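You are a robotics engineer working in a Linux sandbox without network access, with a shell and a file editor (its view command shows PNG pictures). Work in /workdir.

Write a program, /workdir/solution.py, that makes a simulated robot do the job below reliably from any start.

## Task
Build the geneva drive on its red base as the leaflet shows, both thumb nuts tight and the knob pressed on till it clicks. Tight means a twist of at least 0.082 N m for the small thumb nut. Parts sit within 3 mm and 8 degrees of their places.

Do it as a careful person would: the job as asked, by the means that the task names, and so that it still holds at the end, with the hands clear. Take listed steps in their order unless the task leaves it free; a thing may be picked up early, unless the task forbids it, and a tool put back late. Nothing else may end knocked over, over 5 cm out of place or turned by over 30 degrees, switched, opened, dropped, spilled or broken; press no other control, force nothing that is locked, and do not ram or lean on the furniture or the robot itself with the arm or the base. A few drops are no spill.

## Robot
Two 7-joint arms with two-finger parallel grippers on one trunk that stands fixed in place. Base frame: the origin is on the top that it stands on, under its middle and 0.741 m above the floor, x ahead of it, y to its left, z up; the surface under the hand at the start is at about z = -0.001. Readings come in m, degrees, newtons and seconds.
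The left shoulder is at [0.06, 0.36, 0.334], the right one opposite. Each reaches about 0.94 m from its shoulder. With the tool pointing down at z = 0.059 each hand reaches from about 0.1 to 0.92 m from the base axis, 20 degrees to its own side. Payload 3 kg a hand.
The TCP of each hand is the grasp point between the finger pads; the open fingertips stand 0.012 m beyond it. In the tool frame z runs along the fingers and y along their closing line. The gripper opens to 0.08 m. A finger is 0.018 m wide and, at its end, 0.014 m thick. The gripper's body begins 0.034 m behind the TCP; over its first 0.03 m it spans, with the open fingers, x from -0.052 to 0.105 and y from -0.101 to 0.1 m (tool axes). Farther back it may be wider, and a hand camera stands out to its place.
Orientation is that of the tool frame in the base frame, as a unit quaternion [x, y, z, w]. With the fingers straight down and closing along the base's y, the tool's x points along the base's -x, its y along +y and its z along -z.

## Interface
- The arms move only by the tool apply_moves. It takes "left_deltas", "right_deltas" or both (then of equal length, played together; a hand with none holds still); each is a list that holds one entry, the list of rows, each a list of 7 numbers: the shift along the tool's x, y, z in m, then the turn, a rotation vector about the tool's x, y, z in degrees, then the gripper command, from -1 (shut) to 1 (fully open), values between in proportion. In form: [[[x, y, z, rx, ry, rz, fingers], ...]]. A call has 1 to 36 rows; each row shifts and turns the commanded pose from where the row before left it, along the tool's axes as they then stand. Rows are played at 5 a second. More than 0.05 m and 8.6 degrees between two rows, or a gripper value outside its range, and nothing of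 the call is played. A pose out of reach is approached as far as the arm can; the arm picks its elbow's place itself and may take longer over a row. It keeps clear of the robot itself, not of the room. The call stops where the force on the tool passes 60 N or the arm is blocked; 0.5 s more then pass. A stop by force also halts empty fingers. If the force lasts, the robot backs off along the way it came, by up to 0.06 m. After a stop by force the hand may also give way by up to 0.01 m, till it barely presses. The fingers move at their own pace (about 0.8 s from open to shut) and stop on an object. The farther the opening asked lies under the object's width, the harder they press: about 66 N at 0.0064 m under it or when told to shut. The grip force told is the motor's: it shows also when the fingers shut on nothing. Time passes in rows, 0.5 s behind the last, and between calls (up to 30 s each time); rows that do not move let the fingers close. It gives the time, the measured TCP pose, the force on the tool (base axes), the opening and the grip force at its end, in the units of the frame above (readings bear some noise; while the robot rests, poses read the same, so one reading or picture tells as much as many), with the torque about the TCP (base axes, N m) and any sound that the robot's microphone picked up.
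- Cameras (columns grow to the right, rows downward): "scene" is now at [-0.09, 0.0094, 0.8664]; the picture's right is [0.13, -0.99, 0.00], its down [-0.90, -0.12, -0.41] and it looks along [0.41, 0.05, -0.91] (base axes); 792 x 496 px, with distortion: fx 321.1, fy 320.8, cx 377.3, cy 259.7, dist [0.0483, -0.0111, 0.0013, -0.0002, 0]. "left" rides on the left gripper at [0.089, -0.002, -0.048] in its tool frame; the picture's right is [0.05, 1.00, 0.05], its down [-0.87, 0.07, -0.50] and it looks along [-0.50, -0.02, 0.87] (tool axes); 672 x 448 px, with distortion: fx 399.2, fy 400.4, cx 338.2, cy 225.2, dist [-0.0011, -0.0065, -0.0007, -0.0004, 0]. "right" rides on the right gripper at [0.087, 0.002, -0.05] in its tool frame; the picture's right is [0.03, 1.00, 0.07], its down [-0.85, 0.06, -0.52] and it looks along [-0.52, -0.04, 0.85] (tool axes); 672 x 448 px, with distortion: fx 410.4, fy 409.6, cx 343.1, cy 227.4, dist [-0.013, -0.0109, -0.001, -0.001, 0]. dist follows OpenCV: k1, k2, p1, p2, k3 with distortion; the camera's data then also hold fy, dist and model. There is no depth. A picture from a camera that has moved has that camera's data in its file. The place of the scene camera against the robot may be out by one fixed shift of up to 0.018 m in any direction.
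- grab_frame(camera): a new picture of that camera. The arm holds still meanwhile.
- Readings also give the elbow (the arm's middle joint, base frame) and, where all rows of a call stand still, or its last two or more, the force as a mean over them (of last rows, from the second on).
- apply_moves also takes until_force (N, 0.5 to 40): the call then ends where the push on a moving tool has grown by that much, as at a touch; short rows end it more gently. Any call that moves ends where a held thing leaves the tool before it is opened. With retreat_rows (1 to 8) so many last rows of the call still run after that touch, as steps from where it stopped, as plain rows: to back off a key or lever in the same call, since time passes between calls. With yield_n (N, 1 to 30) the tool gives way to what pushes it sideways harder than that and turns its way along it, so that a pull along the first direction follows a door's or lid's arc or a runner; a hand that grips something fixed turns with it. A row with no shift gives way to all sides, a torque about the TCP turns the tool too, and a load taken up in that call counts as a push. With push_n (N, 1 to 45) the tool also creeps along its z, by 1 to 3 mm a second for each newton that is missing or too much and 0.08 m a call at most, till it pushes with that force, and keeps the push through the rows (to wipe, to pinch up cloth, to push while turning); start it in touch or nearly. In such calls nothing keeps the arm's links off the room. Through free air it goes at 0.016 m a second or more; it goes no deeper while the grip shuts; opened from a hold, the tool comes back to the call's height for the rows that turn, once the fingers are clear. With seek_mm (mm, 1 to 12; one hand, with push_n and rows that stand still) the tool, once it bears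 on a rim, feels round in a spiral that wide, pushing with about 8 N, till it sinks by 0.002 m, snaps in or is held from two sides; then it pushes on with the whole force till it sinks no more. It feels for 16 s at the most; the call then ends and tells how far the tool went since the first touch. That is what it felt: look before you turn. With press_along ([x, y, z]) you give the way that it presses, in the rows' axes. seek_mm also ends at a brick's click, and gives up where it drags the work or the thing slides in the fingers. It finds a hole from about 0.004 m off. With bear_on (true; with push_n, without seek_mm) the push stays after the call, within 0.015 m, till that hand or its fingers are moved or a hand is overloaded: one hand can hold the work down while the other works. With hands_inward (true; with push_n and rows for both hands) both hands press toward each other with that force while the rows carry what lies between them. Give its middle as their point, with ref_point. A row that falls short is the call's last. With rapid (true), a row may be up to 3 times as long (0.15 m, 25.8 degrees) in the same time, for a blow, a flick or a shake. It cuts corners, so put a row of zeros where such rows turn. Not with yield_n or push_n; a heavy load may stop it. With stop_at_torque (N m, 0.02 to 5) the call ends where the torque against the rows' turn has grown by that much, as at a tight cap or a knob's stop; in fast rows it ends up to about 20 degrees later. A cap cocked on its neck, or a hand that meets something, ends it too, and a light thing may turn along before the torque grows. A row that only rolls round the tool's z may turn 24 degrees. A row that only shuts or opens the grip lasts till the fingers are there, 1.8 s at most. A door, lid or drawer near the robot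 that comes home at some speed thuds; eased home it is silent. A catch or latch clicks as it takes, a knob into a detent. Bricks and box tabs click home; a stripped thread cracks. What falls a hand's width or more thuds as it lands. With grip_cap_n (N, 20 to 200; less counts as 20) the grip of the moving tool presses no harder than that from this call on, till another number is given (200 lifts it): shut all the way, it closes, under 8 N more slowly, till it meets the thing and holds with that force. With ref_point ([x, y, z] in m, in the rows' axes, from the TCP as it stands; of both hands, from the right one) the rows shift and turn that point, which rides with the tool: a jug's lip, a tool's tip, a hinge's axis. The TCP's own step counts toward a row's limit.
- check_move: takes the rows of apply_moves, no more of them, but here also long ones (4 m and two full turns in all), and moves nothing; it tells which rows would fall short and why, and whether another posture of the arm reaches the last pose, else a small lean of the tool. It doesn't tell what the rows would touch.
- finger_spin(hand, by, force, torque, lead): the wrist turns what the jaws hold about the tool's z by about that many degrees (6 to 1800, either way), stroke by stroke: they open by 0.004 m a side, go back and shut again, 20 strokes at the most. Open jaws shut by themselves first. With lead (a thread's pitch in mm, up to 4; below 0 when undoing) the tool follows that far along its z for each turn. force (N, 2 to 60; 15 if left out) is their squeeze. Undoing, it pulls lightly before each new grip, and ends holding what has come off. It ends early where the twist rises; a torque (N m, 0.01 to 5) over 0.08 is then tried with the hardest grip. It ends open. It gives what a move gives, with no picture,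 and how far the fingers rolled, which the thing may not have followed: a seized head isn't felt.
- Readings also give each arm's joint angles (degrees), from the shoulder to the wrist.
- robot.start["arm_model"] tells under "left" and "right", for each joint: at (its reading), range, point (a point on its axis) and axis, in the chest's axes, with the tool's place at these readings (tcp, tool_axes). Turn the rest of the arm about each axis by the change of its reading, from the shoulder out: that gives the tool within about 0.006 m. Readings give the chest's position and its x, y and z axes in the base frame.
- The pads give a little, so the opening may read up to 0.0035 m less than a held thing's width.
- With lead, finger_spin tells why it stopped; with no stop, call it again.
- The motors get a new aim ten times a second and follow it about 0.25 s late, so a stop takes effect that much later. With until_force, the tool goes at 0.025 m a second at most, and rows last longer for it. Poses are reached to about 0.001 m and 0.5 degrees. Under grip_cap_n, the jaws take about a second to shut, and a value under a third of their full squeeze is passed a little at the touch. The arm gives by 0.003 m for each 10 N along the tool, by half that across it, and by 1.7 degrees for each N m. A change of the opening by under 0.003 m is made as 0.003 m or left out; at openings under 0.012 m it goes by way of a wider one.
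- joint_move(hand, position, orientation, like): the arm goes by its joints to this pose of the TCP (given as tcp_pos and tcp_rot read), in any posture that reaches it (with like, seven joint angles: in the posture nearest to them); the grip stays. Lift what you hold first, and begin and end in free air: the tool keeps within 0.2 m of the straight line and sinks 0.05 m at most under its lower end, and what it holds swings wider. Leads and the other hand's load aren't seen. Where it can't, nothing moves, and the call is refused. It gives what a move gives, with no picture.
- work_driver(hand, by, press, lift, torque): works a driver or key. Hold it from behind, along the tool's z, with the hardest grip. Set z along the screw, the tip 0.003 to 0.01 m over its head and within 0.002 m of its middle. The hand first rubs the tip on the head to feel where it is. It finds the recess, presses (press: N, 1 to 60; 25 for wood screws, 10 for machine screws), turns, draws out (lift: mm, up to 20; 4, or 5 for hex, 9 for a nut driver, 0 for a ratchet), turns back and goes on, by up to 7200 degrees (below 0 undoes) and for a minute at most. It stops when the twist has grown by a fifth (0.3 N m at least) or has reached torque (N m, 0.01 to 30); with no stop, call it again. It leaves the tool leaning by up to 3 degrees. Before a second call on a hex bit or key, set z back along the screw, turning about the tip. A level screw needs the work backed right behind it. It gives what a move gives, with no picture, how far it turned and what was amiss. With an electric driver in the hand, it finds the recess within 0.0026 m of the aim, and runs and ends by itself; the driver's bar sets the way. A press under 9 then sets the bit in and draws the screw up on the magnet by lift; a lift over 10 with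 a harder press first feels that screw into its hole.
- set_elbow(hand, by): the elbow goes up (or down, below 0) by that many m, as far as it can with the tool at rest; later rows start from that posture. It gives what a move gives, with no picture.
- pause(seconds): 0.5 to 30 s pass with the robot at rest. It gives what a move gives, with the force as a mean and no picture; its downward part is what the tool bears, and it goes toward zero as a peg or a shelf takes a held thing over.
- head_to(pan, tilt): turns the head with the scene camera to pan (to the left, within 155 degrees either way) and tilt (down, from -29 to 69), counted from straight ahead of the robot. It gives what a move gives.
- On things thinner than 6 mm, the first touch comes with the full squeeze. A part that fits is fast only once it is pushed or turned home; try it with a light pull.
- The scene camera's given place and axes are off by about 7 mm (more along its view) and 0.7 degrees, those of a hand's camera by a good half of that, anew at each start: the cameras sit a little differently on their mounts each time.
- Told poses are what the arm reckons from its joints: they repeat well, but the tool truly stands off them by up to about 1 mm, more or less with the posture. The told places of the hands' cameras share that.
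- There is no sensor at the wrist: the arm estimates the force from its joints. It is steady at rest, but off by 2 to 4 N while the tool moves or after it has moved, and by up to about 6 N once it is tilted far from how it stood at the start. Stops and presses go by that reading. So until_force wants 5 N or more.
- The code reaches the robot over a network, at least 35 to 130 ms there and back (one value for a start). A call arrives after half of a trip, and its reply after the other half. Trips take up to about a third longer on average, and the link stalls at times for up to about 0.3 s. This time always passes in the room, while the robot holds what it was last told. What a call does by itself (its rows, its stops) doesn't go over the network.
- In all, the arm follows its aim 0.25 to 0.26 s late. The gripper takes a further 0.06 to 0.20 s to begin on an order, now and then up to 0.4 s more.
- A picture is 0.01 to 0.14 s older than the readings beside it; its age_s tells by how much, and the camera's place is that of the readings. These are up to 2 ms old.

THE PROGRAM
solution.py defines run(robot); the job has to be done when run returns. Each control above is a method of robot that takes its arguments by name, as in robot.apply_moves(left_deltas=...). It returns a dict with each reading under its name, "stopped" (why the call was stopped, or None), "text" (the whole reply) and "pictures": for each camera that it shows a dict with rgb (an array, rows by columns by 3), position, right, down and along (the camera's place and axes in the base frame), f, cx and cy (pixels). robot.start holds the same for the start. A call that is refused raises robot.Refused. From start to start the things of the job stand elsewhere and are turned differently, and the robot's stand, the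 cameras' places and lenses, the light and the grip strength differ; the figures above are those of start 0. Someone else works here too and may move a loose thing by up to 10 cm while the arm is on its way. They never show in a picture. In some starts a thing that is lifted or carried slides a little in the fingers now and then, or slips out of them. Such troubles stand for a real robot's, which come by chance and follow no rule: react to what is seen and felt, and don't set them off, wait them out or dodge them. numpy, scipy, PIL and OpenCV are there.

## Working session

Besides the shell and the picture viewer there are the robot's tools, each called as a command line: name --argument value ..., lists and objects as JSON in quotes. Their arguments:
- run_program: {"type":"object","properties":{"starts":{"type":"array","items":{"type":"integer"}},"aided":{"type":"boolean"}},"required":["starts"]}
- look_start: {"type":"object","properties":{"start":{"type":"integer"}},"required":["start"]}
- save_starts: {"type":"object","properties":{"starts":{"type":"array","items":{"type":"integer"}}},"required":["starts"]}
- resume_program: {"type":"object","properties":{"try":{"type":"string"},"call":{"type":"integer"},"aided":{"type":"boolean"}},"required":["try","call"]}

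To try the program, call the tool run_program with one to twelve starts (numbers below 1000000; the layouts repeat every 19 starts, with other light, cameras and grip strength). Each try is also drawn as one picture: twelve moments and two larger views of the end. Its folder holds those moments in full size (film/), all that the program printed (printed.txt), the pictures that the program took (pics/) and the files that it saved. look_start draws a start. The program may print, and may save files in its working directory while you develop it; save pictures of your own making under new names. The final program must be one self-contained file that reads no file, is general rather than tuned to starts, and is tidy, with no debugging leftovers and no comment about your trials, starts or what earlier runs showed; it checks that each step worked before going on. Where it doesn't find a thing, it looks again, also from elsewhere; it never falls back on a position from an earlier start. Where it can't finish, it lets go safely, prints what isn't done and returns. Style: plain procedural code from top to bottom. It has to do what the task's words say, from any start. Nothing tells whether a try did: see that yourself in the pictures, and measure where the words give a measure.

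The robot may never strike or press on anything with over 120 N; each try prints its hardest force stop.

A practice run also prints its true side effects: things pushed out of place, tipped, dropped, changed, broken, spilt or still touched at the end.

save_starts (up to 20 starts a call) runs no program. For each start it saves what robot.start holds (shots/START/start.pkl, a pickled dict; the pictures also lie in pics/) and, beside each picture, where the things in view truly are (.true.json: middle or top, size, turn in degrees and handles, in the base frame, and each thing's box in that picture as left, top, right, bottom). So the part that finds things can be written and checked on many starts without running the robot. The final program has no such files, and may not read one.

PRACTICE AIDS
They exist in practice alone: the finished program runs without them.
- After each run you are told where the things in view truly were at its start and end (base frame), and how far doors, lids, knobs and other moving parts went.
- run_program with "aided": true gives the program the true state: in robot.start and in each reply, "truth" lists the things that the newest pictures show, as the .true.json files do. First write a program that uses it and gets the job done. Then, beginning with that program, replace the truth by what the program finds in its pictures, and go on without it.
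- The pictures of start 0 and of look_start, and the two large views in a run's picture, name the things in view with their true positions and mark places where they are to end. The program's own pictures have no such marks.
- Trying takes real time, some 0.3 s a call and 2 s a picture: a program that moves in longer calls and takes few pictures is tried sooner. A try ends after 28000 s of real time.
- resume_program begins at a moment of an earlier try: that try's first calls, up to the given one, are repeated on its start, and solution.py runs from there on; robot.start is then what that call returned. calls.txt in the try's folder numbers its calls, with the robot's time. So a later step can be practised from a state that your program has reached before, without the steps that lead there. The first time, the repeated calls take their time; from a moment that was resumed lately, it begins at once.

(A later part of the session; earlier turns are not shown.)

```bash
cd /workdir && ls && ls src dev runs && wc -l src/*.py dev/*.py && cat runs/007_start15/printed.txt | cut -c1-260
```

```text
dev
pics
runs
shots
solution.py
src
start0
dev:
a.png
b.png
c.png
cal9.pkl
crop.py
data9.py
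ex1.py
ex2.py
ex3.py
ex4.py
ex5.py
kin.py
l0.png
l1.png
l2.png
lib0.py
load.py
m0.png
m1.png
m2.png
m3.png
m4.png
ortho.py
ortho2.py
rec.py
t1.py
t2.py
t3.py
t4.py
t5.py
t6.py

runs:
002_start0
003_start9
005_start9
006_start9
007_start15

src:
00_head.py
10_geom.py
20_shapes.py
30_fit.py
40_room.py
50_arm.py
60_calib.py
70_grip.py
   22 src/00_head.py
  122 src/10_geom.py
  143 src/20_shapes.py
  107 src/30_fit.py
   84 src/40_room.py
  256 src/50_arm.py
   71 src/60_calib.py
   27 src/70_grip.py
   18 dev/crop.py
   20 dev/data9.py
   27 dev/ex1.py
   35 dev/ex2.py
   73 dev/ex3.py
   44 dev/ex4.py
  108 dev/ex5.py
   57 dev/kin.py
   40 dev/lib0.py
   25 dev/load.py
   14 dev/ortho.py
   12 dev/ortho2.py
   42 dev/rec.py
   23 dev/t1.py
   22 dev/t2.py
   17 dev/t3.py
   22 dev/t4.py
   22 dev/t5.py
   57 dev/t6.py
 1510 total
True 1.0226267417595483 [355.25  57.47  -6.72] 33.650254561539036 [-0.81  0.79  0.07] [ 1.69 -3.44 -2.6 ] 19.8
True 1.0226632403164868 [355.33  57.13  -7.35] 33.45901165275297 [-1.25  1.58  7.3 ] [-2.07 -5.04  1.54] 42.0
== short collar 42.0
  fit 0.7530012314992046 [-0.41 -0.77 -0.09] 0.9264022884064465
  at grasp err [ 0.4   0.08 -0.56] rot [ 0.14 -0.07  0.04] F [-2.2, -0.6, 3.9] M [-0.2, -0.09, -0.05] gap 0.0364 0.1
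  shut err [ 0.1   0.08 -0.26] rot [ 0.11  0.03 -0.07] F [-2.6, -0.6, 4.0] M [-0.24, -0.12, -0.05] gap 0.0238 33.4
  in hand 0.4724610676417713 [-0.56 -0.25  0.01] [-0.14 -0.11 -0.1 ]
  base 0.6818837168504707 [-0.06 -0.23 -0.23] -0.06395801065736606
  over err [-0.41  0.12  0.1 ] rot [-0.02 -0.09  0.06] F [-1.7, -0.6, 3.0] M [-0.13, -0.17, 0.02] gap 0.0238 32.7
  down err [-0.21  0.12 18.75] rot [-0.02 -0.09  0.06] F [-1.2, -2.3, 2.5] M [0.16, -0.05, 0.08] gap 0.0238 33.4
  open err [-0.21  0.12 18.85] rot [-0.02 -0.09  0.06] F [-1.1, -2.3, 2.9] M [0.16, -0.04, 0.07] gap 0.0316 0.0
  placed 0.443093584593392 [-0.06  0.24 -0.27] [-0.   -0.    0.29]
  true [('model base', [0.356, 0.058, 0.033], 34.0, 0), ('short collar', [0.327, 0.038, 0.013], 6.0, 0), ('drive arm', [0.424, 0.377, 0.026], -78.0, 0)] want [326.31  37.81  13.1 ]
== tall collar 82.5
  fit 0.8319812147250389 [-0.58 -0.56 -0.62] 1.8377822419508358
  at grasp err [-0.11  0.35 -0.6 ] rot [ 0.    0.   -0.11] F [-0.7, -1.6, 3.1] M [-0.01, -0.02, 0.03] gap 0.0347 0.0
  shut err [-0.21  0.35 -0.5 ] rot [ 0.    0.   -0.11] F [-0.9, -1.6, 3.1] M [-0.02, -0.03, 0.01] gap 0.0221 33.2
  in hand 0.5090369403521812 [ 0.55 -0.3  -0.37] [-0.4   0.43 -0.08]
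  base 0.6733690670305944 [ 0.21  0.15 -0.04] 0.05253846371309834
  over err [-0.22 -0.35  0.45] rot [ 0.16  0.08 -0.08] F [0.4, -0.7, 2.8] M [-0.26, 0.06, 0.06] gap 0.0221 33.3
  down err [ 0.08 -0.45 -0.56] rot [ 0.16  0.08 -0.08] F [-1.0, 0.5, 3.8] M [-0.21, -0.17, 0.06] gap 0.0221 32.9 stopped in row 30 (left hand): the force on the tool changed by as much as was asked; the commanded pose now lies on the row's line, as far along a
  open err [ 0.08 -0.45 -0.56] rot [ 0.16  0.08 -0.08] F [-0.9, 0.2, 3.3] M [-0.22, -0.17, 0.06] gap 0.0291 0.2
  placed 0.46173236859679384 [-0.1   0.   -0.14] [ 0.   -0.   -0.21]
  true [('model base', [0.356, 0.058, 0.033], 34.0, 0), ('tall collar', [0.385, 0.077, 0.019], -115.0, 0), ('drive arm', [0.424, 0.377, 0.026], -78.0, 0)] want [384.46  76.43  18.73]
== drive arm 108.7
  fit 0.5574544011253993 [-0.53 -0.55 -0.71] 0.06372535314790417
  at grasp err [-0.27  0.23  0.05] rot [-0.07 -0.09 -0.04] F [-2.5, -1.0, 4.7] M [-0.06, -0.16, -0.12] gap 0.0381 0.1
  shut err [-0.47  0.33 -0.05] rot [-0.07 -0.09  0.03] F [-2.1, -0.9, 3.7] M [-0.07, -0.13, -0.13] gap 0.0258 33.0
  in hand 0.7362597926028821 [ 0.08 -0.57 -0.66] [ 0.   -0.02  0.29]
  base 0.7346855515409254 [-0.33  0.36 -0.5 ] -0.06883861092993726
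  over err [ 0.29  0.16 -0.05] rot [-0.13 -0.3  -0.14] F [-0.1, -0.6, 0.5] M [-0.29, 0.14, -0.16] gap 0.0258 33.4
  down err [0.49 0.26 7.72] rot [-0.13 -0.3  -0.14] F [-0.3, -0.2, 2.7] M [-0.19, -0.04, -0.08] gap 0.0258 33.2
  open err [0.49 0.26 7.92] rot [-0.13 -0.3  -0.14] F [-1.1, 0.4, 3.1] M [-0.22, -0.09, -0.06] gap 0.0336 0.0
  placed 0.6809720246595721 [-0.04 -0.09 -0.37] [-0.   -0.   -0.21]
  true [('model base', [0.356, 0.058, 0.033], 34.0, 0), ('drive arm', [0.319, 0.049, 0.04], 123.0, 0)] want [319.01  49.29  39.68]
== drive pin 136.8
REFUSED [ 36.4  -1.9 -21.5 159.9 -24.2  37.6 -31.1] [ 83. -14. -77. 172. -50.  18. -59.] [0.02]
joint_move was refused: it found no way there; nothing moved
  fit 0.5086432753446284 [ 0.05 -1.23 -0.75] 2.9448813602699806
  at grasp err [0.15 0.12 0.41] rot [ 0.01  0.23 -0.1 ] F [-1.3, -1.1, 1.5] M [-0.21, -0.07, 0.03] gap 0.0227 0.0
  shut err [0.05 0.02 0.51] rot [ 0.01  0.23 -0.1 ] F [-1.4, -1.2, 1.5] M [-0.2, -0.08, 0.05] gap 0.0095 32.6
  in hand 0.6335658737755935 [ 0.24  0.41 -0.27] [ 0.01  0.25 -0.1 ]
  base 0.7786252729527058 [-0.2  -0.21 -0.08] 0.004268603409215643
  host 0.6227523796423446 [ 0.09 -0.29 -0.25]
  over err [ 0.13 -0.51  0.12] rot [-0.27 -0.15 -0.05] F [-0.8, -0.8, 3.3] M [-0.02, 0.1, -0.11] gap 0.0095 33.0
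  down err [-0.17  0.69  4.78] rot [-0.27  0.01  0.04] F [0.1, -0.6, 4.4] M [0.03, 0.19, 0.0] gap 0.0095 33.1 stopped in row 6 (left hand): the force on the tool changed by as much as was asked; the commanded pose now lies on the row's line, as far along as th
  push 10 err [-0.17  0.39  4.18] rot [0.05 0.02 0.11] F [-1.9, 3.0, 9.9] M [0.05, 0.2, 0.0] gap 0.0095 33.1
  push 25 err [-0.17  0.89 -4.32] rot [-0.27 -0.16  0.28] F [-5.4, 7.8, 25.7] M [-0.04, 0.16, 0.09] gap 0.0095 32.5
  push 40 err [ 0.23  0.39 -7.62] rot [-0.73 -0.82 -0.05] F [-7.3, 10.3, 39.3] M [-0.28, -0.1, -0.06] gap 0.0095 32.8
  open err [ 0.03  0.39 -6.12] rot [-0.66 -0.73 -0.05] F [0.3, 0.0, 3.5] M [-0.17, 0.22, -0.05] gap 0.0174 0.0
  placed 0.2948928493349316 [-0.95 -0.27  0.45] [-0.    0.    0.12]
  true [('model base', [0.356, 0.058, 0.033], 34.0, 0), ('drive arm', [0.32, 0.05, 0.04], 121.0, 3), ('drive pin', [0.301, 0.081, 0.032], 152.0, 3)] want [299.15  78.66  34.93]
== lock cam 185.1
  fit 0.6733541637721412 [-0.48 -0.25 -0.08] 0.19603389422895384
  at grasp err [0.26 0.33 0.28] rot [ 0.08 -0.08  0.03] F [0.0, -1.5, 2.3] M [-0.08, 0.04, -0.13] gap 0.0384 0.1
  shut err [-0.04  0.03  0.28] rot [ 0.16 -0.    0.03] F [-0.7, -1.6, 2.9] M [-0.03, 0.07, -0.13] gap 0.0266 33.0
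  in hand 0.5993466728768065 [ 0.09  0.57 -0.46] [0.07 0.02 0.28]
  base 0.5377710853443546 [ 0.13 -0.   -0.07] -0.0067116610069675176
  over err [-0.21  0.38 -0.43] rot [ 0.18  0.15 -0.05] F [-0.4, -0.5, -1.3] M [-0.14, 0.07, 0.01] gap 0.0266 33.5
  down err [ 0.09 -0.22 -0.39] rot [ 0.02  0.11 -0.05] F [-2.0, 1.1, 4.4] M [-0.27, -0.07, 0.08] gap 0.0266 33.0
  open err [-0.01 -0.02 -0.39] rot [ 0.02  0.11 -0.05] F [-0.5, 0.8, 2.2] M [-0.28, 0.04, 0.09] gap 0.0336 0.0
  placed 0.6026299051067099 [ 0.25 -0.01  0.35] [ 0.    0.01 -0.14]
  true [('model base', [0.356, 0.058, 0.033], 34.0, 0), ('drive arm', [0.32, 0.05, 0.04], 122.0, 0), ('lock cam', [0.33, 0.033, 0.041], 123.0, 0)] want [329.7   32.67  40.61]
== star wheel 213.7
  fit 0.7976424710712359 [-0.41 -0.4   0.22] 0.4284266991793058
  at grasp err [-0.29 -0.3  -0.34] rot [-0.05  0.11 -0.03] F [0.4, 0.5, 2.3] M [0.03, 0.01, 0.14] gap 0.037 0.0
  shut err [-0.39 -0.3  -0.24] rot [-0.05  0.11 -0.03] F [0.8, 0.8, 2.1] M [0.01, 0.05, 0.16] gap 0.0241 32.8
  in hand 0.7687145537188775 [ 0.02 -0.23  0.19] [ 0.04  0.03 -0.04]
  base 0.6533196758230025 [0.27 1.17 0.43] 0.03960581023127219
  over err [-0.31 -0.29 -0.81] rot [-0.15 -0.18 -0.1 ] F [2.1, -0.6, 1.8] M [0.11, 0.16, 0.16] gap 0.0241 33.2
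  down err [-0.21  0.31 -0.03] rot [-0.15 -0.18 -0.1 ] F [0.5, 0.7, 6.9] M [-0.07, 0.17, 0.09] gap 0.0241 33.1
  open err [-0.21  0.31 -0.03] rot [-0.15 -0.18 -0.1 ] F [1.0, 1.6, 2.7] M [-0.04, 0.09, 0.07] gap 0.0311 0.1
  placed 0.7329809567890649 [-0.02  0.28  0.73] [-0.    0.    0.03]
  true [('model base', [0.356, 0.058, 0.033], 34.0, 0), ('drive arm', [0.32, 0.05, 0.04], 122.0, 0), ('star wheel', [0.385, 0.077, 0.041], -147.0, 0)] want [384.73  77.13  40.62]
== crank 244.0
  fit 0.7455095697265536 [-0.36  0.42 -0.15] 0.4494352149944953
  at grasp err [-0.2   0.22 -0.35] rot [-0.12 -0.2   0.17] F [1.0, 0.0, 4.1] M [0.07, 0.07, 0.03] gap 0.0361 0.1
  shut err [-0.3   0.02  0.45] rot [-0.12 -0.2   0.17] F [0.6, -0.5, 5.3] M [0.18, 0.08, 0.1] gap 0.0235 32.4
  in hand 0.8501693101302081 [0.28 0.1  0.45] [-0.11  0.06  0.1 ]
  base 0.7820958265638054 [-0.65 -0.47  0.34] 0.14961382450121619
  over err [ 0.2  -0.3   0.01] rot [ 0.07 -0.28 -0.17] F [1.4, -0.7, 1.4] M [0.2, 0.14, 0.1] gap 0.0235 32.6
  down err [0.   0.5  0.06] rot [ 0.07 -0.28 -0.17] F [1.5, -2.0, 4.3] M [0.08, 0.24, 0.03] gap 0.0235 33.3
  open err [ 0.    0.5  -0.04] rot [ 0.07 -0.28 -0.17] F [2.3, -0.7, 0.4] M [0.13, 0.21, 0.07] gap 0.0314 0.0
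  placed 0.5740200668258125 [-0.39  0.09  1.17] [ 0.   -0.   -0.34]
  true [('model base', [0.356, 0.058, 0.033], 34.0, 0), ('drive arm', [0.32, 0.05, 0.04], 122.0, 0), ('blue crank', [0.338, 0.021, 0.062], 123.0, 3)] want [337.58  21.57  62.2 ]
== nut 273.1
  fit 0.640543042561453 [ 0.64 -0.06 -0.94] 1.3257218531945987
  at grasp err [0.07 0.15 0.54] rot [-0.    0.   -0.21] F [1.8, -0.9, 2.5] M [0.07, 0.09, 0.14] gap 0.0384 0.0
  shut err [0.07 0.15 0.44] rot [-0.    0.   -0.21] F [1.6, -0.8, 2.6] M [0.07, 0.11, 0.14] gap 0.026 33.3
  in hand 0.500760017661976 [-0.01  0.22  0.54] [ 0.26 -0.1  -1.39]
  base 0.6928499546297606 [ 0.35 -0.15  0.29] -0.02314103207093865
  over err [ 0.18 -0.28  0.15] rot [0.21 0.02 0.13] F [0.4, -2.5, 2.3] M [0.23, 0.0, 0.09] gap 0.026 33.0
  down err [-0.22 -0.18  8.27] rot [0.21 0.02 0.13] F [1.4, -2.0, 1.6] M [0.21, 0.12, 0.09] gap 0.026 33.4 stopped in row 4 (right hand): the force on the tool changed by as much as was asked; the commanded pose now lies on the row's line, as far along as the 
  spin 356.8 err [0.08 0.02 3.67] rot [  -1.15    0.55 -150.34] F [0.5, 0.7, 0.5] M [0.0, 0.13, 0.05] gap 0.0412 0.0 fingers rolled: 1050.0 strokes: 7
  spin 428.2 err [-0.62  0.22 -0.73] rot [ -0.33   1.42 -98.16] F [2.1, -0.5, -0.2] M [0.17, 0.11, 0.1] gap 0.0406 0.2 fingers rolled: 852.0 strokes: 7 stopped: the twist at the wrist rose to the torque asked for
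  open err [-0.62  0.22 -0.73] rot [ -0.33   1.42 -98.16] F [2.0, -0.5, -0.2] M [0.17, 0.12, 0.08] gap 0.0336 0.1
  placed 0.684910773077959 [0.38 0.25 0.6 ] [-0.   -0.    0.28]
  true [('model base', [0.356, 0.057, 0.033], 34.0, 0), ('drive arm', [0.32, 0.049, 0.04], 122.0, 0), ('small thumb nut', [0.327, 0.038, 0.072], -138.0, 0), ('small thumb nut', [0.2, -0.285, 0.014], -136.0, 0)] want [326.48  36.93  70.64]
== nut 431.7
  fit 0.6056200308217354 [-0.18  0.13 -1.53] 2.7561773123774134
Traceback (most recent call last):
  File "solution.py", line 871, in run
    main(robot)
    ~~~~^^^^^^^
  File "solution.py", line 933, in main
    go_to(h, shifted(T @ G, 0.07 * UP), q)
    ~~~~~^^^^^^^^^^^^^^^^^^^^^^^^^^^^^^^^^
  File "solution.py", line 717, in go_to
    raise Trouble(f'the {hand} arm does not reach there')
<run_path>.Trouble: the right arm does not reach there
```

```bash
cd /workdir && cat src/00_head.py src/10_geom.py src/20_shapes.py
```

```text
"""Builds the geneva drive on its red base, in the order of the leaflet.

Lengths are in metres and angles in degrees unless a name says otherwise.
A pose is a 4 x 4 matrix in the base frame.
"""
from types import SimpleNamespace

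import cv2
import numpy as np
from scipy import ndimage
from scipy.optimize import minimize
from scipy.spatial.transform import Rotation

HANDS = ('left', 'right')
UP = np.array([0.0, 0.0, 1.0])
MM = 0.001

world = SimpleNamespace()  # all that is known about this start; run() fills it


class Trouble(Exception):
    """A step did not work."""
# ---------------------------------------------------------------- poses and pictures

def turn(axis, degrees):
    """Rotation matrix (or a stack of them) about the x, y or z axis (0, 1, 2)."""
    angle = np.radians(np.asarray(degrees, float))
    c, s = np.cos(angle), np.sin(angle)
    i, j = (axis + 1) % 3, (axis + 2) % 3
    R = np.zeros(angle.shape + (3, 3))
    R[..., axis, axis] = 1
    R[..., i, i], R[..., i, j], R[..., j, i], R[..., j, j] = c, -s, s, c
    return R


def pose(position=(0, 0, 0), R=np.eye(3)):
    T = np.eye(4)
    T[:3, :3], T[:3, 3] = R, position
    return T


def spin(degrees):
    return pose(R=turn(2, degrees))


def inverse(T):
    return pose(-T[:3, 3] @ T[:3, :3], T[:3, :3].T)


def shifted(T, by):
    return pose(by) @ T


def carried(T, points):
    return np.asarray(points) @ T[:3, :3].T + T[:3, 3]


def nudge(step):
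    """Pose from a shift and a rotation vector in radians."""
    return pose(step[:3], cv2.Rodrigues(np.asarray(step[3:6], float))[0])


def rotation_vector(R):
    return Rotation.from_matrix(R).as_rotvec()


def length(v):
    return np.sqrt((np.asarray(v) ** 2).sum(-1))


def unit(v):
    return v / np.maximum(length(v), 1e-12)[..., None]


def angle_between(a, b):
    return np.degrees(np.arccos(np.clip(unit(a) @ unit(b), -1, 1)))


def heading(v):
    return np.degrees(np.arctan2(v[1], v[0]))


def wrapped(degrees, period=360):
    return (degrees + period / 2) % period - period / 2


def make_view(picture):
    """A picture with its camera pose and its colours as logarithms, so that light cancels out."""
    U, _, V = np.linalg.svd(np.stack([picture[axis] for axis in ('right', 'down', 'along')], 1))
    told = pose(picture['position'], U @ V)
    rgb = picture['rgb'].astype(np.float32)
    return SimpleNamespace(
        told=told, pose=told, others=[], rgb=rgb, tone=np.log(cv2.GaussianBlur(rgb, (0, 0), 0.7) + 6),
        K=np.array([[picture['f'], 0, picture['cx']],
                    [0, picture.get('fy', picture['f']), picture['cy']], [0, 0, 1]]),
        dist=np.array(picture.get('dist', np.zeros(5)), float))


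def project(view, points):
    """Pixels of points in the base frame."""
    q = (points - view.pose[:3, 3]) @ view.pose[:3, :3]
    depth = np.maximum(q[..., 2], 0.55 * np.hypot(q[..., 0], q[..., 1]) + 1e-9)
    x, y = q[..., 0] / depth, q[..., 1] / depth
    k1, k2, p1, p2, k3 = view.dist
    r = x * x + y * y
    stretch = 1 + r * (k1 + r * (k2 + r * k3))
    u = x * stretch + 2 * p1 * x * y + p2 * (r + 2 * x * x)
    v = y * stretch + 2 * p2 * x * y + p1 * (r + 2 * y * y)
    return np.stack([u * view.K[0, 0] + view.K[0, 2], v * view.K[1, 1] + view.K[1, 2]], -1)


def on_level(view, pixels, z):
    """Where the rays through these pixels meet the height z."""
    flat = cv2.undistortPoints(np.array(pixels, float).reshape(-1, 1, 2), view.K, view.dist)[:, 0]
    rays = np.c_[flat, np.ones(len(flat))] @ view.pose[:3, :3].T
    return view.pose[:3, 3] + rays * ((z - view.pose[2, 3]) / np.minimum(rays[:, 2:], -0.01))


def in_picture(view, pixels, border=2):
    height, width = view.rgb.shape[:2]
    return ((pixels > border) & (pixels < [width - 1 - border, height - 1 - border])).all(-1)


def sample(image, pixels):
    """Values of an image at a 2-D array of pixels."""
    return cv2.remap(image, pixels.astype(np.float32), None, cv2.INTER_LINEAR,
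                     borderMode=cv2.BORDER_REPLICATE)


def hue_of(tone):
    """Red over green and green over blue."""
    return tone[..., :2] - tone[..., 1:]


def level_grid(xs, ys, z):
    x, y = np.meshgrid(xs, ys, indexing='ij')
    return np.stack([x, y, np.full(x.shape, z)], -1)


def patches(mask, least):
    """The connected parts of a mask with at least so many cells, the largest first."""
    labels, _ = ndimage.label(mask)
    sizes = np.bincount(labels.ravel())[1:]
    return [labels == i + 1 for i in np.argsort(-sizes) if sizes[i] >= least]
# ---------------------------------------------------------------- shapes of the things
# Drawings are in millimetres at the nominal size; the true size is measured at each start.

POST_X, TALL_POST, SHORT_POST = 34, 77.7, 66.7


def arc(x, y, radius, start=0, end=360):
    angles = np.radians(np.linspace(start, end, int(abs(end - start) / 7.5) + 2))
    points = np.c_[x + radius * np.cos(angles), y + radius * np.sin(angles)]
    return points[:-1] if end - start == 360 else points


def band_round(*circles):
    """Outline of a band stretched round circles, each (x, y, radius)."""
    return cv2.convexHull(np.float32(np.concatenate([arc(*circle) for circle in circles])))[:, 0].astype(float)


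def plate(outline, low, high):
    """A solid as a stack of rings of corner points."""
    return np.array([np.c_[outline, np.full(len(outline), z)] for z in (low, high)])


def turned(x, y, *profile):
    """A round solid from (radius, height) pairs, from the bottom up."""
    return np.array([plate(arc(x, y, radius), z, z)[0] for radius, z in profile])


def edges_of(rings, spacing, hollow):
    """Rows of point, direction, the two faces' normals and sharpness along a solid's edges."""
    onward = np.roll(rings, -1, 1)
    sides = unit(np.cross(onward[:-1] - rings[:-1], rings[1:] - rings[:-1])) * (-1 if hollow else 1)
    faces = np.concatenate([0 * sides[:1] - UP, sides, 0 * sides[:1] + UP])
    round_about, upward = (rings, onward, faces[:-1], faces[1:]), (rings[:-1], rings[1:], np.roll(sides, 1, 1), sides)
    rows = []
    for group in [round_about] if hollow else [round_about, upward]:
        start, end, one, other = (array.reshape(-1, 3) for array in group)
        reach = np.cumsum(length(end - start))
        marks = np.arange(spacing / 2, reach[-1], spacing)
        i = np.searchsorted(reach, marks)
        direction = unit(end - start)[i]
        rows.append(np.c_[end[i] - direction * (reach[i] - marks)[:, None], direction, one[i], other[i],
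                          (one[i] * other[i]).sum(1) < 0.75])
    return np.concatenate(rows)


def make_shape(solids, holes, scale, spacing=1.5):
    """Edges, surface points and a map of the lowest and highest z of solids with holes."""
    edges = np.concatenate([edges_of(rings, spacing, False) for rings in solids]
                           + [edges_of(rings, spacing, True) for rings in holes])
    corners = np.concatenate([rings.reshape(-1, 3) for rings in solids])
    cell, origin = 0.5, corners.min(0)[:2] - 2
    size = np.ceil((corners.max(0)[:2] + 2 - origin) / cell).astype(int)
    low, high = np.full(size, np.inf), np.full(size, -np.inf)

    def within(ring):
        outline = np.int32(np.round((ring[:, :2] - origin)[:, ::-1] / cell * 16))
        return cv2.fillPoly(np.zeros(size, np.uint8), [outline], 1, shift=4) > 0

    for ring in (ring for rings in solids for ring in rings):
        cells = within(ring)
        low[cells], high[cells] = np.minimum(low[cells], ring[0, 2]), np.maximum(high[cells], ring[0, 2])
    for rings in holes:
        cells = within(rings[0])
        high[cells & (high <= rings[-1, 0, 2])] = rings[0, 0, 2]
        low[cells & (low >= rings[0, 0, 2])] = rings[-1, 0, 2]
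    cells = np.argwhere(np.isfinite(high[::8, ::8]) & np.isfinite(low[::8, ::8])) * 8
    tops = np.c_[cells * cell + origin, high[cells[:, 0], cells[:, 1]]]
    k = scale * MM
    return SimpleNamespace(
        skin=np.concatenate([tops, edges[edges[:, 12] > 0, :3][::2]]) * k,
        points=edges[:, :3] * k, directions=edges[:, 3:6], faces=edges[:, 6:12].reshape(-1, 2, 3),
        sharp=edges[:, 12] > 0, spacing=spacing * k, corners=corners * k, low=low * k, high=high * k,
        origin=origin * k, cell=cell * k, middle=(corners.min(0) + corners.max(0)) / 2 * k)


def inside(shape, points):
    cells = np.clip(np.rint((points[..., :2] - shape.origin) / shape.cell).astype(int), 0, np.array(shape.low.shape) - 1)
    cells = cells[..., 0], cells[..., 1]
    return (points[..., 2] > shape.low[cells]) & (points[..., 2] < shape.high[cells])


def hidden_by(shape, points, eye):
    """Which points (in the shape's frame) the shape hides from an eye."""
    steps = np.cumsum(np.linspace(0.5, 3.5, 36))[:, None] * MM
    return inside(shape, points[:, None] + unit(eye - points)[:, None] * steps).any(1)


def seen_edges(shape, T, view):
    """Indices of the edge points that show as lines in a view."""
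    eye = carried(inverse(T), view.pose[:3, 3])
    facing = np.einsum('nij,nj->ni', shape.faces, eye - shape.points) > 0
    index = np.flatnonzero((facing[:, 0] != facing[:, 1]) | (facing[:, 0] & shape.sharp))
    lift = unit((shape.faces[index] * (0.6 + 0.4 * facing[index, :, None])).sum(1)) * 0.9 * MM
    return index[~hidden_by(shape, shape.points[index] + lift, eye)]


def bore(x, radius, low, high):
    return plate(arc(x, 0, radius), low, high)


def peg(x, radius, low, high):
    return turned(x, 0, (radius, low), (radius, high - 0.9), (radius - 0.9, high))


def rounded_plate(half_length, half_width, radius, thickness):
    return plate(band_round(*[(x * (half_length - radius), y * (half_width - radius), radius)
                              for x in (-1, 1) for y in (-1, 1)]), 0, thickness)


def bite(radius, cut):
    """The arc that a circle round the other post cuts out of a disc, and the half angle that it takes."""
    apart = 2 * POST_X
    taken, swept = (np.degrees(np.arccos((a * a + apart ** 2 - b * b) / (2 * a * apart)))
                    for a, b in ((radius, cut), (cut, radius)))
    return arc(apart, 0, cut, 180 + swept, 180 - swept), taken


def make_shapes(scale):
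    hollow, taken = bite(37.1, 49.5)
    cam = np.concatenate([hollow[1:-1], arc(0, 0, 37.1, taken, 360 - taken)])
    slot = np.concatenate([[[48, -5.3]], arc(19.7, 0, 5.3, 270, 90), [[48, 5.3]]]) @ turn(2, 45)[:2, :2].T
    quarter = np.concatenate([bite(48.3, 37.6)[0], slot])
    star = np.concatenate([quarter @ turn(2, angle)[:2, :2].T for angle in (0, 90, 180, 270)])
    posts = [turned(x, 0, (5, 14), (5, top - 11), (3.9, top - 8.6), (3.9, top - 2.5), (3, top))
             for x, top in ((-POST_X, TALL_POST), (POST_X, SHORT_POST))]
    label = plate(np.array([[28, -55], [88, -55], [88, -43], [28, -43]]), 14, 14.5)
    drawings = {
        'base': ([rounded_plate(100, 60, 12, 14), *posts, label], []),
        'board': ([rounded_plate(110, 100, 8, 12)], []),
        'short collar': ([bore(0, 11.9, 0, 12)], [bore(0, 5.2, 0, 12)]),
        'tall collar': ([bore(0, 10.9, 0, 23)], [bore(0, 5.2, 0, 23)]),
        'drive arm': ([plate(band_round((0, 0, 13), (48, 0, 8), (-22, 0, 8)), 0, 10), peg(-22, 3, 10, 40)],
                      [bore(0, 5.2, 0, 10), bore(48, 5.1, 2.8, 10)]),
        'drive pin': ([turned(0, 0, (3.9, 0), (5, 1.1), (5, 24), (3.9, 25.1))], []),
        'lock cam': ([plate(cam, 0, 10), bore(0, 13, 10, 21.8)], [bore(0, 5.2, 0, 21.8), bore(-22, 3.2, 0, 10)]),
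        'star wheel': ([plate(star, 0, 8), bore(0, 11.9, 8, 19.8)], [bore(0, 5.2, 0, 19.8)]),
        'crank': ([plate(band_round((0, 0, 12), (-42, 0, 9.5)), 0, 10), peg(-42, 3, 10, 20)],
                  [bore(0, 5.2, 0, 10), bore(-22, 3.2, 0, 10)]),
        'nut': ([bore(0, 8.5, 0, 5.5), bore(0, 12.8, 5.5, 16.5)], [bore(0, 4.4, 0, 16.5)]),
        'knob': ([bore(0, 8.9, 0, 10.5), turned(0, 0, (8.4, 10.5), (9.3, 17), (9.4, 25), (7.4, 28.8), (3, 30.4))],
                 [bore(0, 3.5, 0, 10)])}
    return {kind: make_shape(*drawing, scale, 2.5 if kind in ('base', 'board') else 1.2)
            for kind, drawing in drawings.items()}
```

```bash
cd /workdir && cat src/30_fit.py src/40_room.py
```

```text
# ---------------------------------------------------------------- fitting shapes to pictures

def drawn_edges(shape, T, view, index):
    """Pixels of edge points, the unit normals there and the pixel length that each stands for."""
    points = carried(T, shape.points[index])
    pixels = project(view, points)
    along = project(view, points + shape.directions[index] @ T[:3, :3].T * shape.spacing) - pixels
    return pixels, unit(along[:, ::-1] * [1, -1]), length(along)


def slopes_of(view):
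    """Change of the three colours per pixel, to the right and downward."""
    if not hasattr(view, 'slopes'):
        mix = np.float32([[0.33, 0.34, 0.33], [1.2, -1.2, 0], [0.4, 0.4, -0.8]])
        smooth = cv2.GaussianBlur(view.rgb, (0, 0), 0.8) @ mix.T
        view.slopes = [cv2.Sobel(smooth, -1, 1 - k, k, scale=1 / 8) for k in (0, 1)]
        view.brightness = cv2.blur(smooth[..., 0], (7, 7))
        view.grain = max(0.25, float(np.median(length(view.slopes[0][::4, ::4]))))
    return view.slopes


def nearest_lines(view, pixels, normals, reach):
    """How far along each normal the likeliest line in the picture lies, and how clear it is (0 to 1)."""
    step = 0.5 if reach < 5 else 1.0
    offsets = np.arange(-np.ceil(reach / step) - 1, np.ceil(reach / step) + 2) * step
    spots = pixels[:, None] + normals[:, None] * offsets[:, None]
    du, dv = (sample(slope, spots) for slope in slopes_of(view))
    nu, nv = np.float32(normals.T[:, :, None, None])
    across, along = length(du * nu + dv * nv), length(du * nv - dv * nu)[:, 1:-1]
    before, here, after = across[:, :-2], across[:, 1:-1], across[:, 2:]
    faint = 1.5 * view.grain + 0.015 * sample(view.brightness, pixels[:, None])
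    clear = here ** 2 / (here ** 2 + faint ** 2 + 6 * along ** 2) * ((here >= before) & (here > after))
    rank = clear * (here / faint) ** 0.25 * np.exp(-(offsets[1:-1] / reach) ** 2)
    best = np.arange(len(pixels)), rank.argmax(1)
    fine = (after[best] - before[best]) / np.maximum(2 * (2 * here[best] - before[best] - after[best]), 1e-6)
    return offsets[1:-1][best[1]] + np.clip(fine, -0.5, 0.5) * step, clear[best]


def matches(shape, T, view, reach):
    """Edge points of a shape at T, each with the line in the view that it should lie on."""
    index = seen_edges(shape, T, view)
    pixels, normals, spans = drawn_edges(shape, T, view, index)
    points = carried(T, shape.points[index])
    keep = in_picture(view, pixels, 3) & ~behind_fingers(view, points)
    for other, place in view.others:
        if other is not shape:
            back = inverse(place)
            keep[keep] = ~hidden_by(other, carried(back, points[keep] + MM * UP), carried(back, view.pose[:3, 3]))
    if not keep.any():
        keep[:1], spans = True, 0 * spans
    offsets, clear = nearest_lines(view, pixels[keep], normals[keep], reach)
    return SimpleNamespace(points=shape.points[index[keep]], normals=normals[keep], offsets=offsets, clear=clear,
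                           targets=pixels[keep] + normals[keep] * offsets[:, None], spans=spans[keep])


def behind_fingers(view, points):
    """Which points the fingers of the camera's own hand hide."""
    points = carried(inverse(view.tool), points)
    toward = carried(inverse(view.tool), view.pose[:3, 3]) - points
    share = (np.linspace(-0.0105, 0.0105, 6) - points[:, :1]) / np.maximum(toward[:, :1], 1e-6)
    y, z = (points[:, k:k + 1] + share * toward[:, k:k + 1] for k in (1, 2))
    out = np.abs(y) - view.gap / 2
    return ((share > -0.03) & (z < 0.0135) & (out > -0.001 + np.clip(-z - 0.01, 0, 0.012))
            & (out < 0.016 + np.clip(-z - 0.005, 0, 0.013))).any(1)


def misses(found, T, view):
    return ((project(view, carried(T, found.points)) - found.targets) * found.normals).sum(1)


def adjust(shape, views, place, spreads, reaches):
    """Finds the numbers for which place(numbers, view) lays the shape's edges on the views' lines.

    The numbers start at zero and are expected to stay within about their spreads.
    """
    spreads = np.asarray(spreads, float)
    numbers = np.zeros(len(spreads))
    for reach in reaches:
        found = [matches(shape, place(numbers, view), view, reach) for view in views]

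        def errors(values):
            return np.concatenate([misses(f, place(values, view), view) for f, view in zip(found, views)])

        error = errors(numbers)
        slope = np.stack([(errors(numbers + step) - error) / 1e-5 for step in np.eye(len(spreads)) * 1e-5], 1)
        trust = np.concatenate([f.clear ** 2 * f.spans / 10 for f in found])
        change = np.zeros(len(spreads))
        for width in (0.6, 0.4, 0.3):
            weight = trust / (1 + ((error + slope @ change) / (width * reach)) ** 2) ** 2 / (0.3 * reach) ** 2
            change = -np.linalg.solve(slope.T * weight @ slope + np.diag(spreads ** -2),
                                      slope.T @ (weight * error) + numbers / spreads ** 2)
        numbers = numbers + change
    return numbers


def support(shape, T, view):
    """Pixel length of the shape's edges that lie on lines of the view, and of all that should show."""
    found = matches(shape, T, view, 2)
    return np.array([(found.spans * found.clear * np.exp(-(found.offsets / 1.3) ** 2)).sum(), found.spans.sum()])


def refine(shape, T, views, spreads=(0.01,) * 3 + (0.3,) * 3, reaches=(6, 4, 3, 2, 2)):
    """The pose near T that fits the views best. Spreads are along and about the shape's own axes."""
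    def place(numbers, _=None):
        return T @ pose(shape.middle) @ nudge(numbers) @ pose(-shape.middle)

    return place(adjust(shape, views, place, spreads, reaches))
# ---------------------------------------------------------------- the room, from the scene camera

LEAFLET_HALF_WIDTH, LEAFLET_HEIGHT, LEAFLET_LEAN, LEAFLET_DEPTH = 0.21, 0.265, 0.139, 0.2


def grey_of(view):
    """The camera's colour cast: the commonest hue of the bright pixels (robot, walls, paper)."""
    hues = hue_of(view.tone)[(view.rgb.max(2) < 245) & (view.rgb.min(2) > 50)]
    grey = np.median(hues, 0)
    for _ in range(6):
        off = length(hues - grey)
        grey = np.median(hues[off <= max(0.06, np.percentile(off, 5))], 0)
    return grey


def rectangle_pose(points):
    """Pose of the smallest rectangle round level points, with x along its longer side."""
    middle, (a, b), angle = cv2.minAreaRect(np.float32(points[:, :2] / MM))
    return pose([middle[0] * MM, middle[1] * MM, world.table], turn(2, angle + 90 * (b > a)))


def find_leaflet(view):
    """Pose of the middle of the leaflet's lower edge, with x toward its back."""
    across = np.linspace(-0.95, 0.95, 12)[:, None] * [0, LEAFLET_HALF_WIDTH, 0]
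    slope, side = np.array([LEAFLET_LEAN, 0, LEAFLET_HEIGHT]), np.array([0, LEAFLET_HALF_WIDTH, 0])
    upward = np.linspace(0.05, 0.95, 9)[:, None] * slope
    rim = np.concatenate([across, across + slope, upward + side, upward - side])
    outward = np.repeat(unit(np.array([-slope, slope, side, -side])), [12, 12, 9, 9], 0)
    paper = cv2.morphologyEx(view.tone[..., 2], cv2.MORPH_CLOSE, np.ones((7, 7)))

    def contrast(places, yaw, gap):
        inner, outer = (sample(paper, project(view, places[:, None] + (rim + s * outward) @ turn(2, yaw).T))
                        for s in (-gap, gap))
        return np.tanh((inner - outer) / 0.15).mean(1)

    places = level_grid(np.arange(0.3, 0.7, 0.012), np.arange(-0.4, 0.4, 0.012), world.table).reshape(-1, 3)
    yaws = np.arange(-60, 61, 3.0)
    scores = np.array([contrast(places, yaw, 0.012) for yaw in yaws])
    i, j = np.unravel_index(scores.argmax(), scores.shape)
    places = places[j] + level_grid(*[np.arange(-0.015, 0.015, 0.003)] * 2, 0).reshape(-1, 3)
    yaws = yaws[i] + np.arange(-3, 4)
    scores = np.array([contrast(places, yaw, 0.007) for yaw in yaws])
    i, j = np.unravel_index(scores.argmax(), scores.shape)
    return pose(places[j], turn(2, yaws[i])), scores.max()


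def find_walls(grid, wood):
    """The walls along the table's far and right edges, each as (outward normal, distance)."""
    rim = grid[wood & ~ndimage.binary_erosion(wood)]
    inside = grid[wood][::5]
    best, most = None, -1
    for yaw in np.arange(-44, 45):
        normals = np.array([[1, 0, 0], [0, -1, 0]]) @ turn(2, yaw).T
        distances = np.percentile(inside @ normals.T, 99.6, axis=0)
        along = (np.abs(rim @ normals.T - distances) < 0.008).sum()
        if along > most:
            best, most = list(zip(normals, distances)), along
    return best


def read_room(view):
    """Finds the leaflet, the walls, the two boards and the base. Tells whether all were seen."""
    cell = 0.004
    grid = level_grid(np.arange(-0.3, 1.1, cell), np.arange(-1.0, 1.0, cell), world.table + 0.006)
    pixels = project(view, grid)
    tone = sample(cv2.GaussianBlur(view.tone, (0, 0), 1.0), pixels)
    hue = hue_of(tone) - grey_of(view)
    world.leaflet, clearness = find_leaflet(view)
    local = carried(inverse(world.leaflet), grid)
    ahead = ((grid[..., 0] > 0) & (grid[..., 0] < 0.65) & (np.abs(grid[..., 1]) < 0.6)
             & ((local[..., 0] < 0) | (np.abs(local[..., 1]) > LEAFLET_HALF_WIDTH)))
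    green, red = ahead & (hue[..., 0] < -0.09), ahead & (hue[..., 0] > 0.33)
    bare = ahead & ~green & ~red & (np.abs(grid[..., 1]) < 0.25)
    world.wood = np.median(hue[bare], 0)
    wood = (length(hue - world.wood) < 0.5 * length(world.wood)) & in_picture(view, pixels)
    wood &= tone[..., 1] > np.median(tone[bare, 1]) - 0.6
    wood &= (local[..., 0] < 0) | (np.abs(local[..., 1]) > LEAFLET_HALF_WIDTH)
    world.walls = find_walls(grid, np.any(patches(ndimage.binary_opening(wood, iterations=2), 1500), 0))
    boards, bases = (patches(ndimage.binary_opening(mask, iterations=2), area / cell ** 2)
                     for mask, area in ((green, 0.015), (red, 0.012)))
    world.boards = [rectangle_pose(grid[patch]) for patch in boards[:2]]
    if bases:
        world.base = rectangle_pose(grid[bases[0]])
    return bool(bases) and len(boards) >= 2 and clearness > 0.4
```

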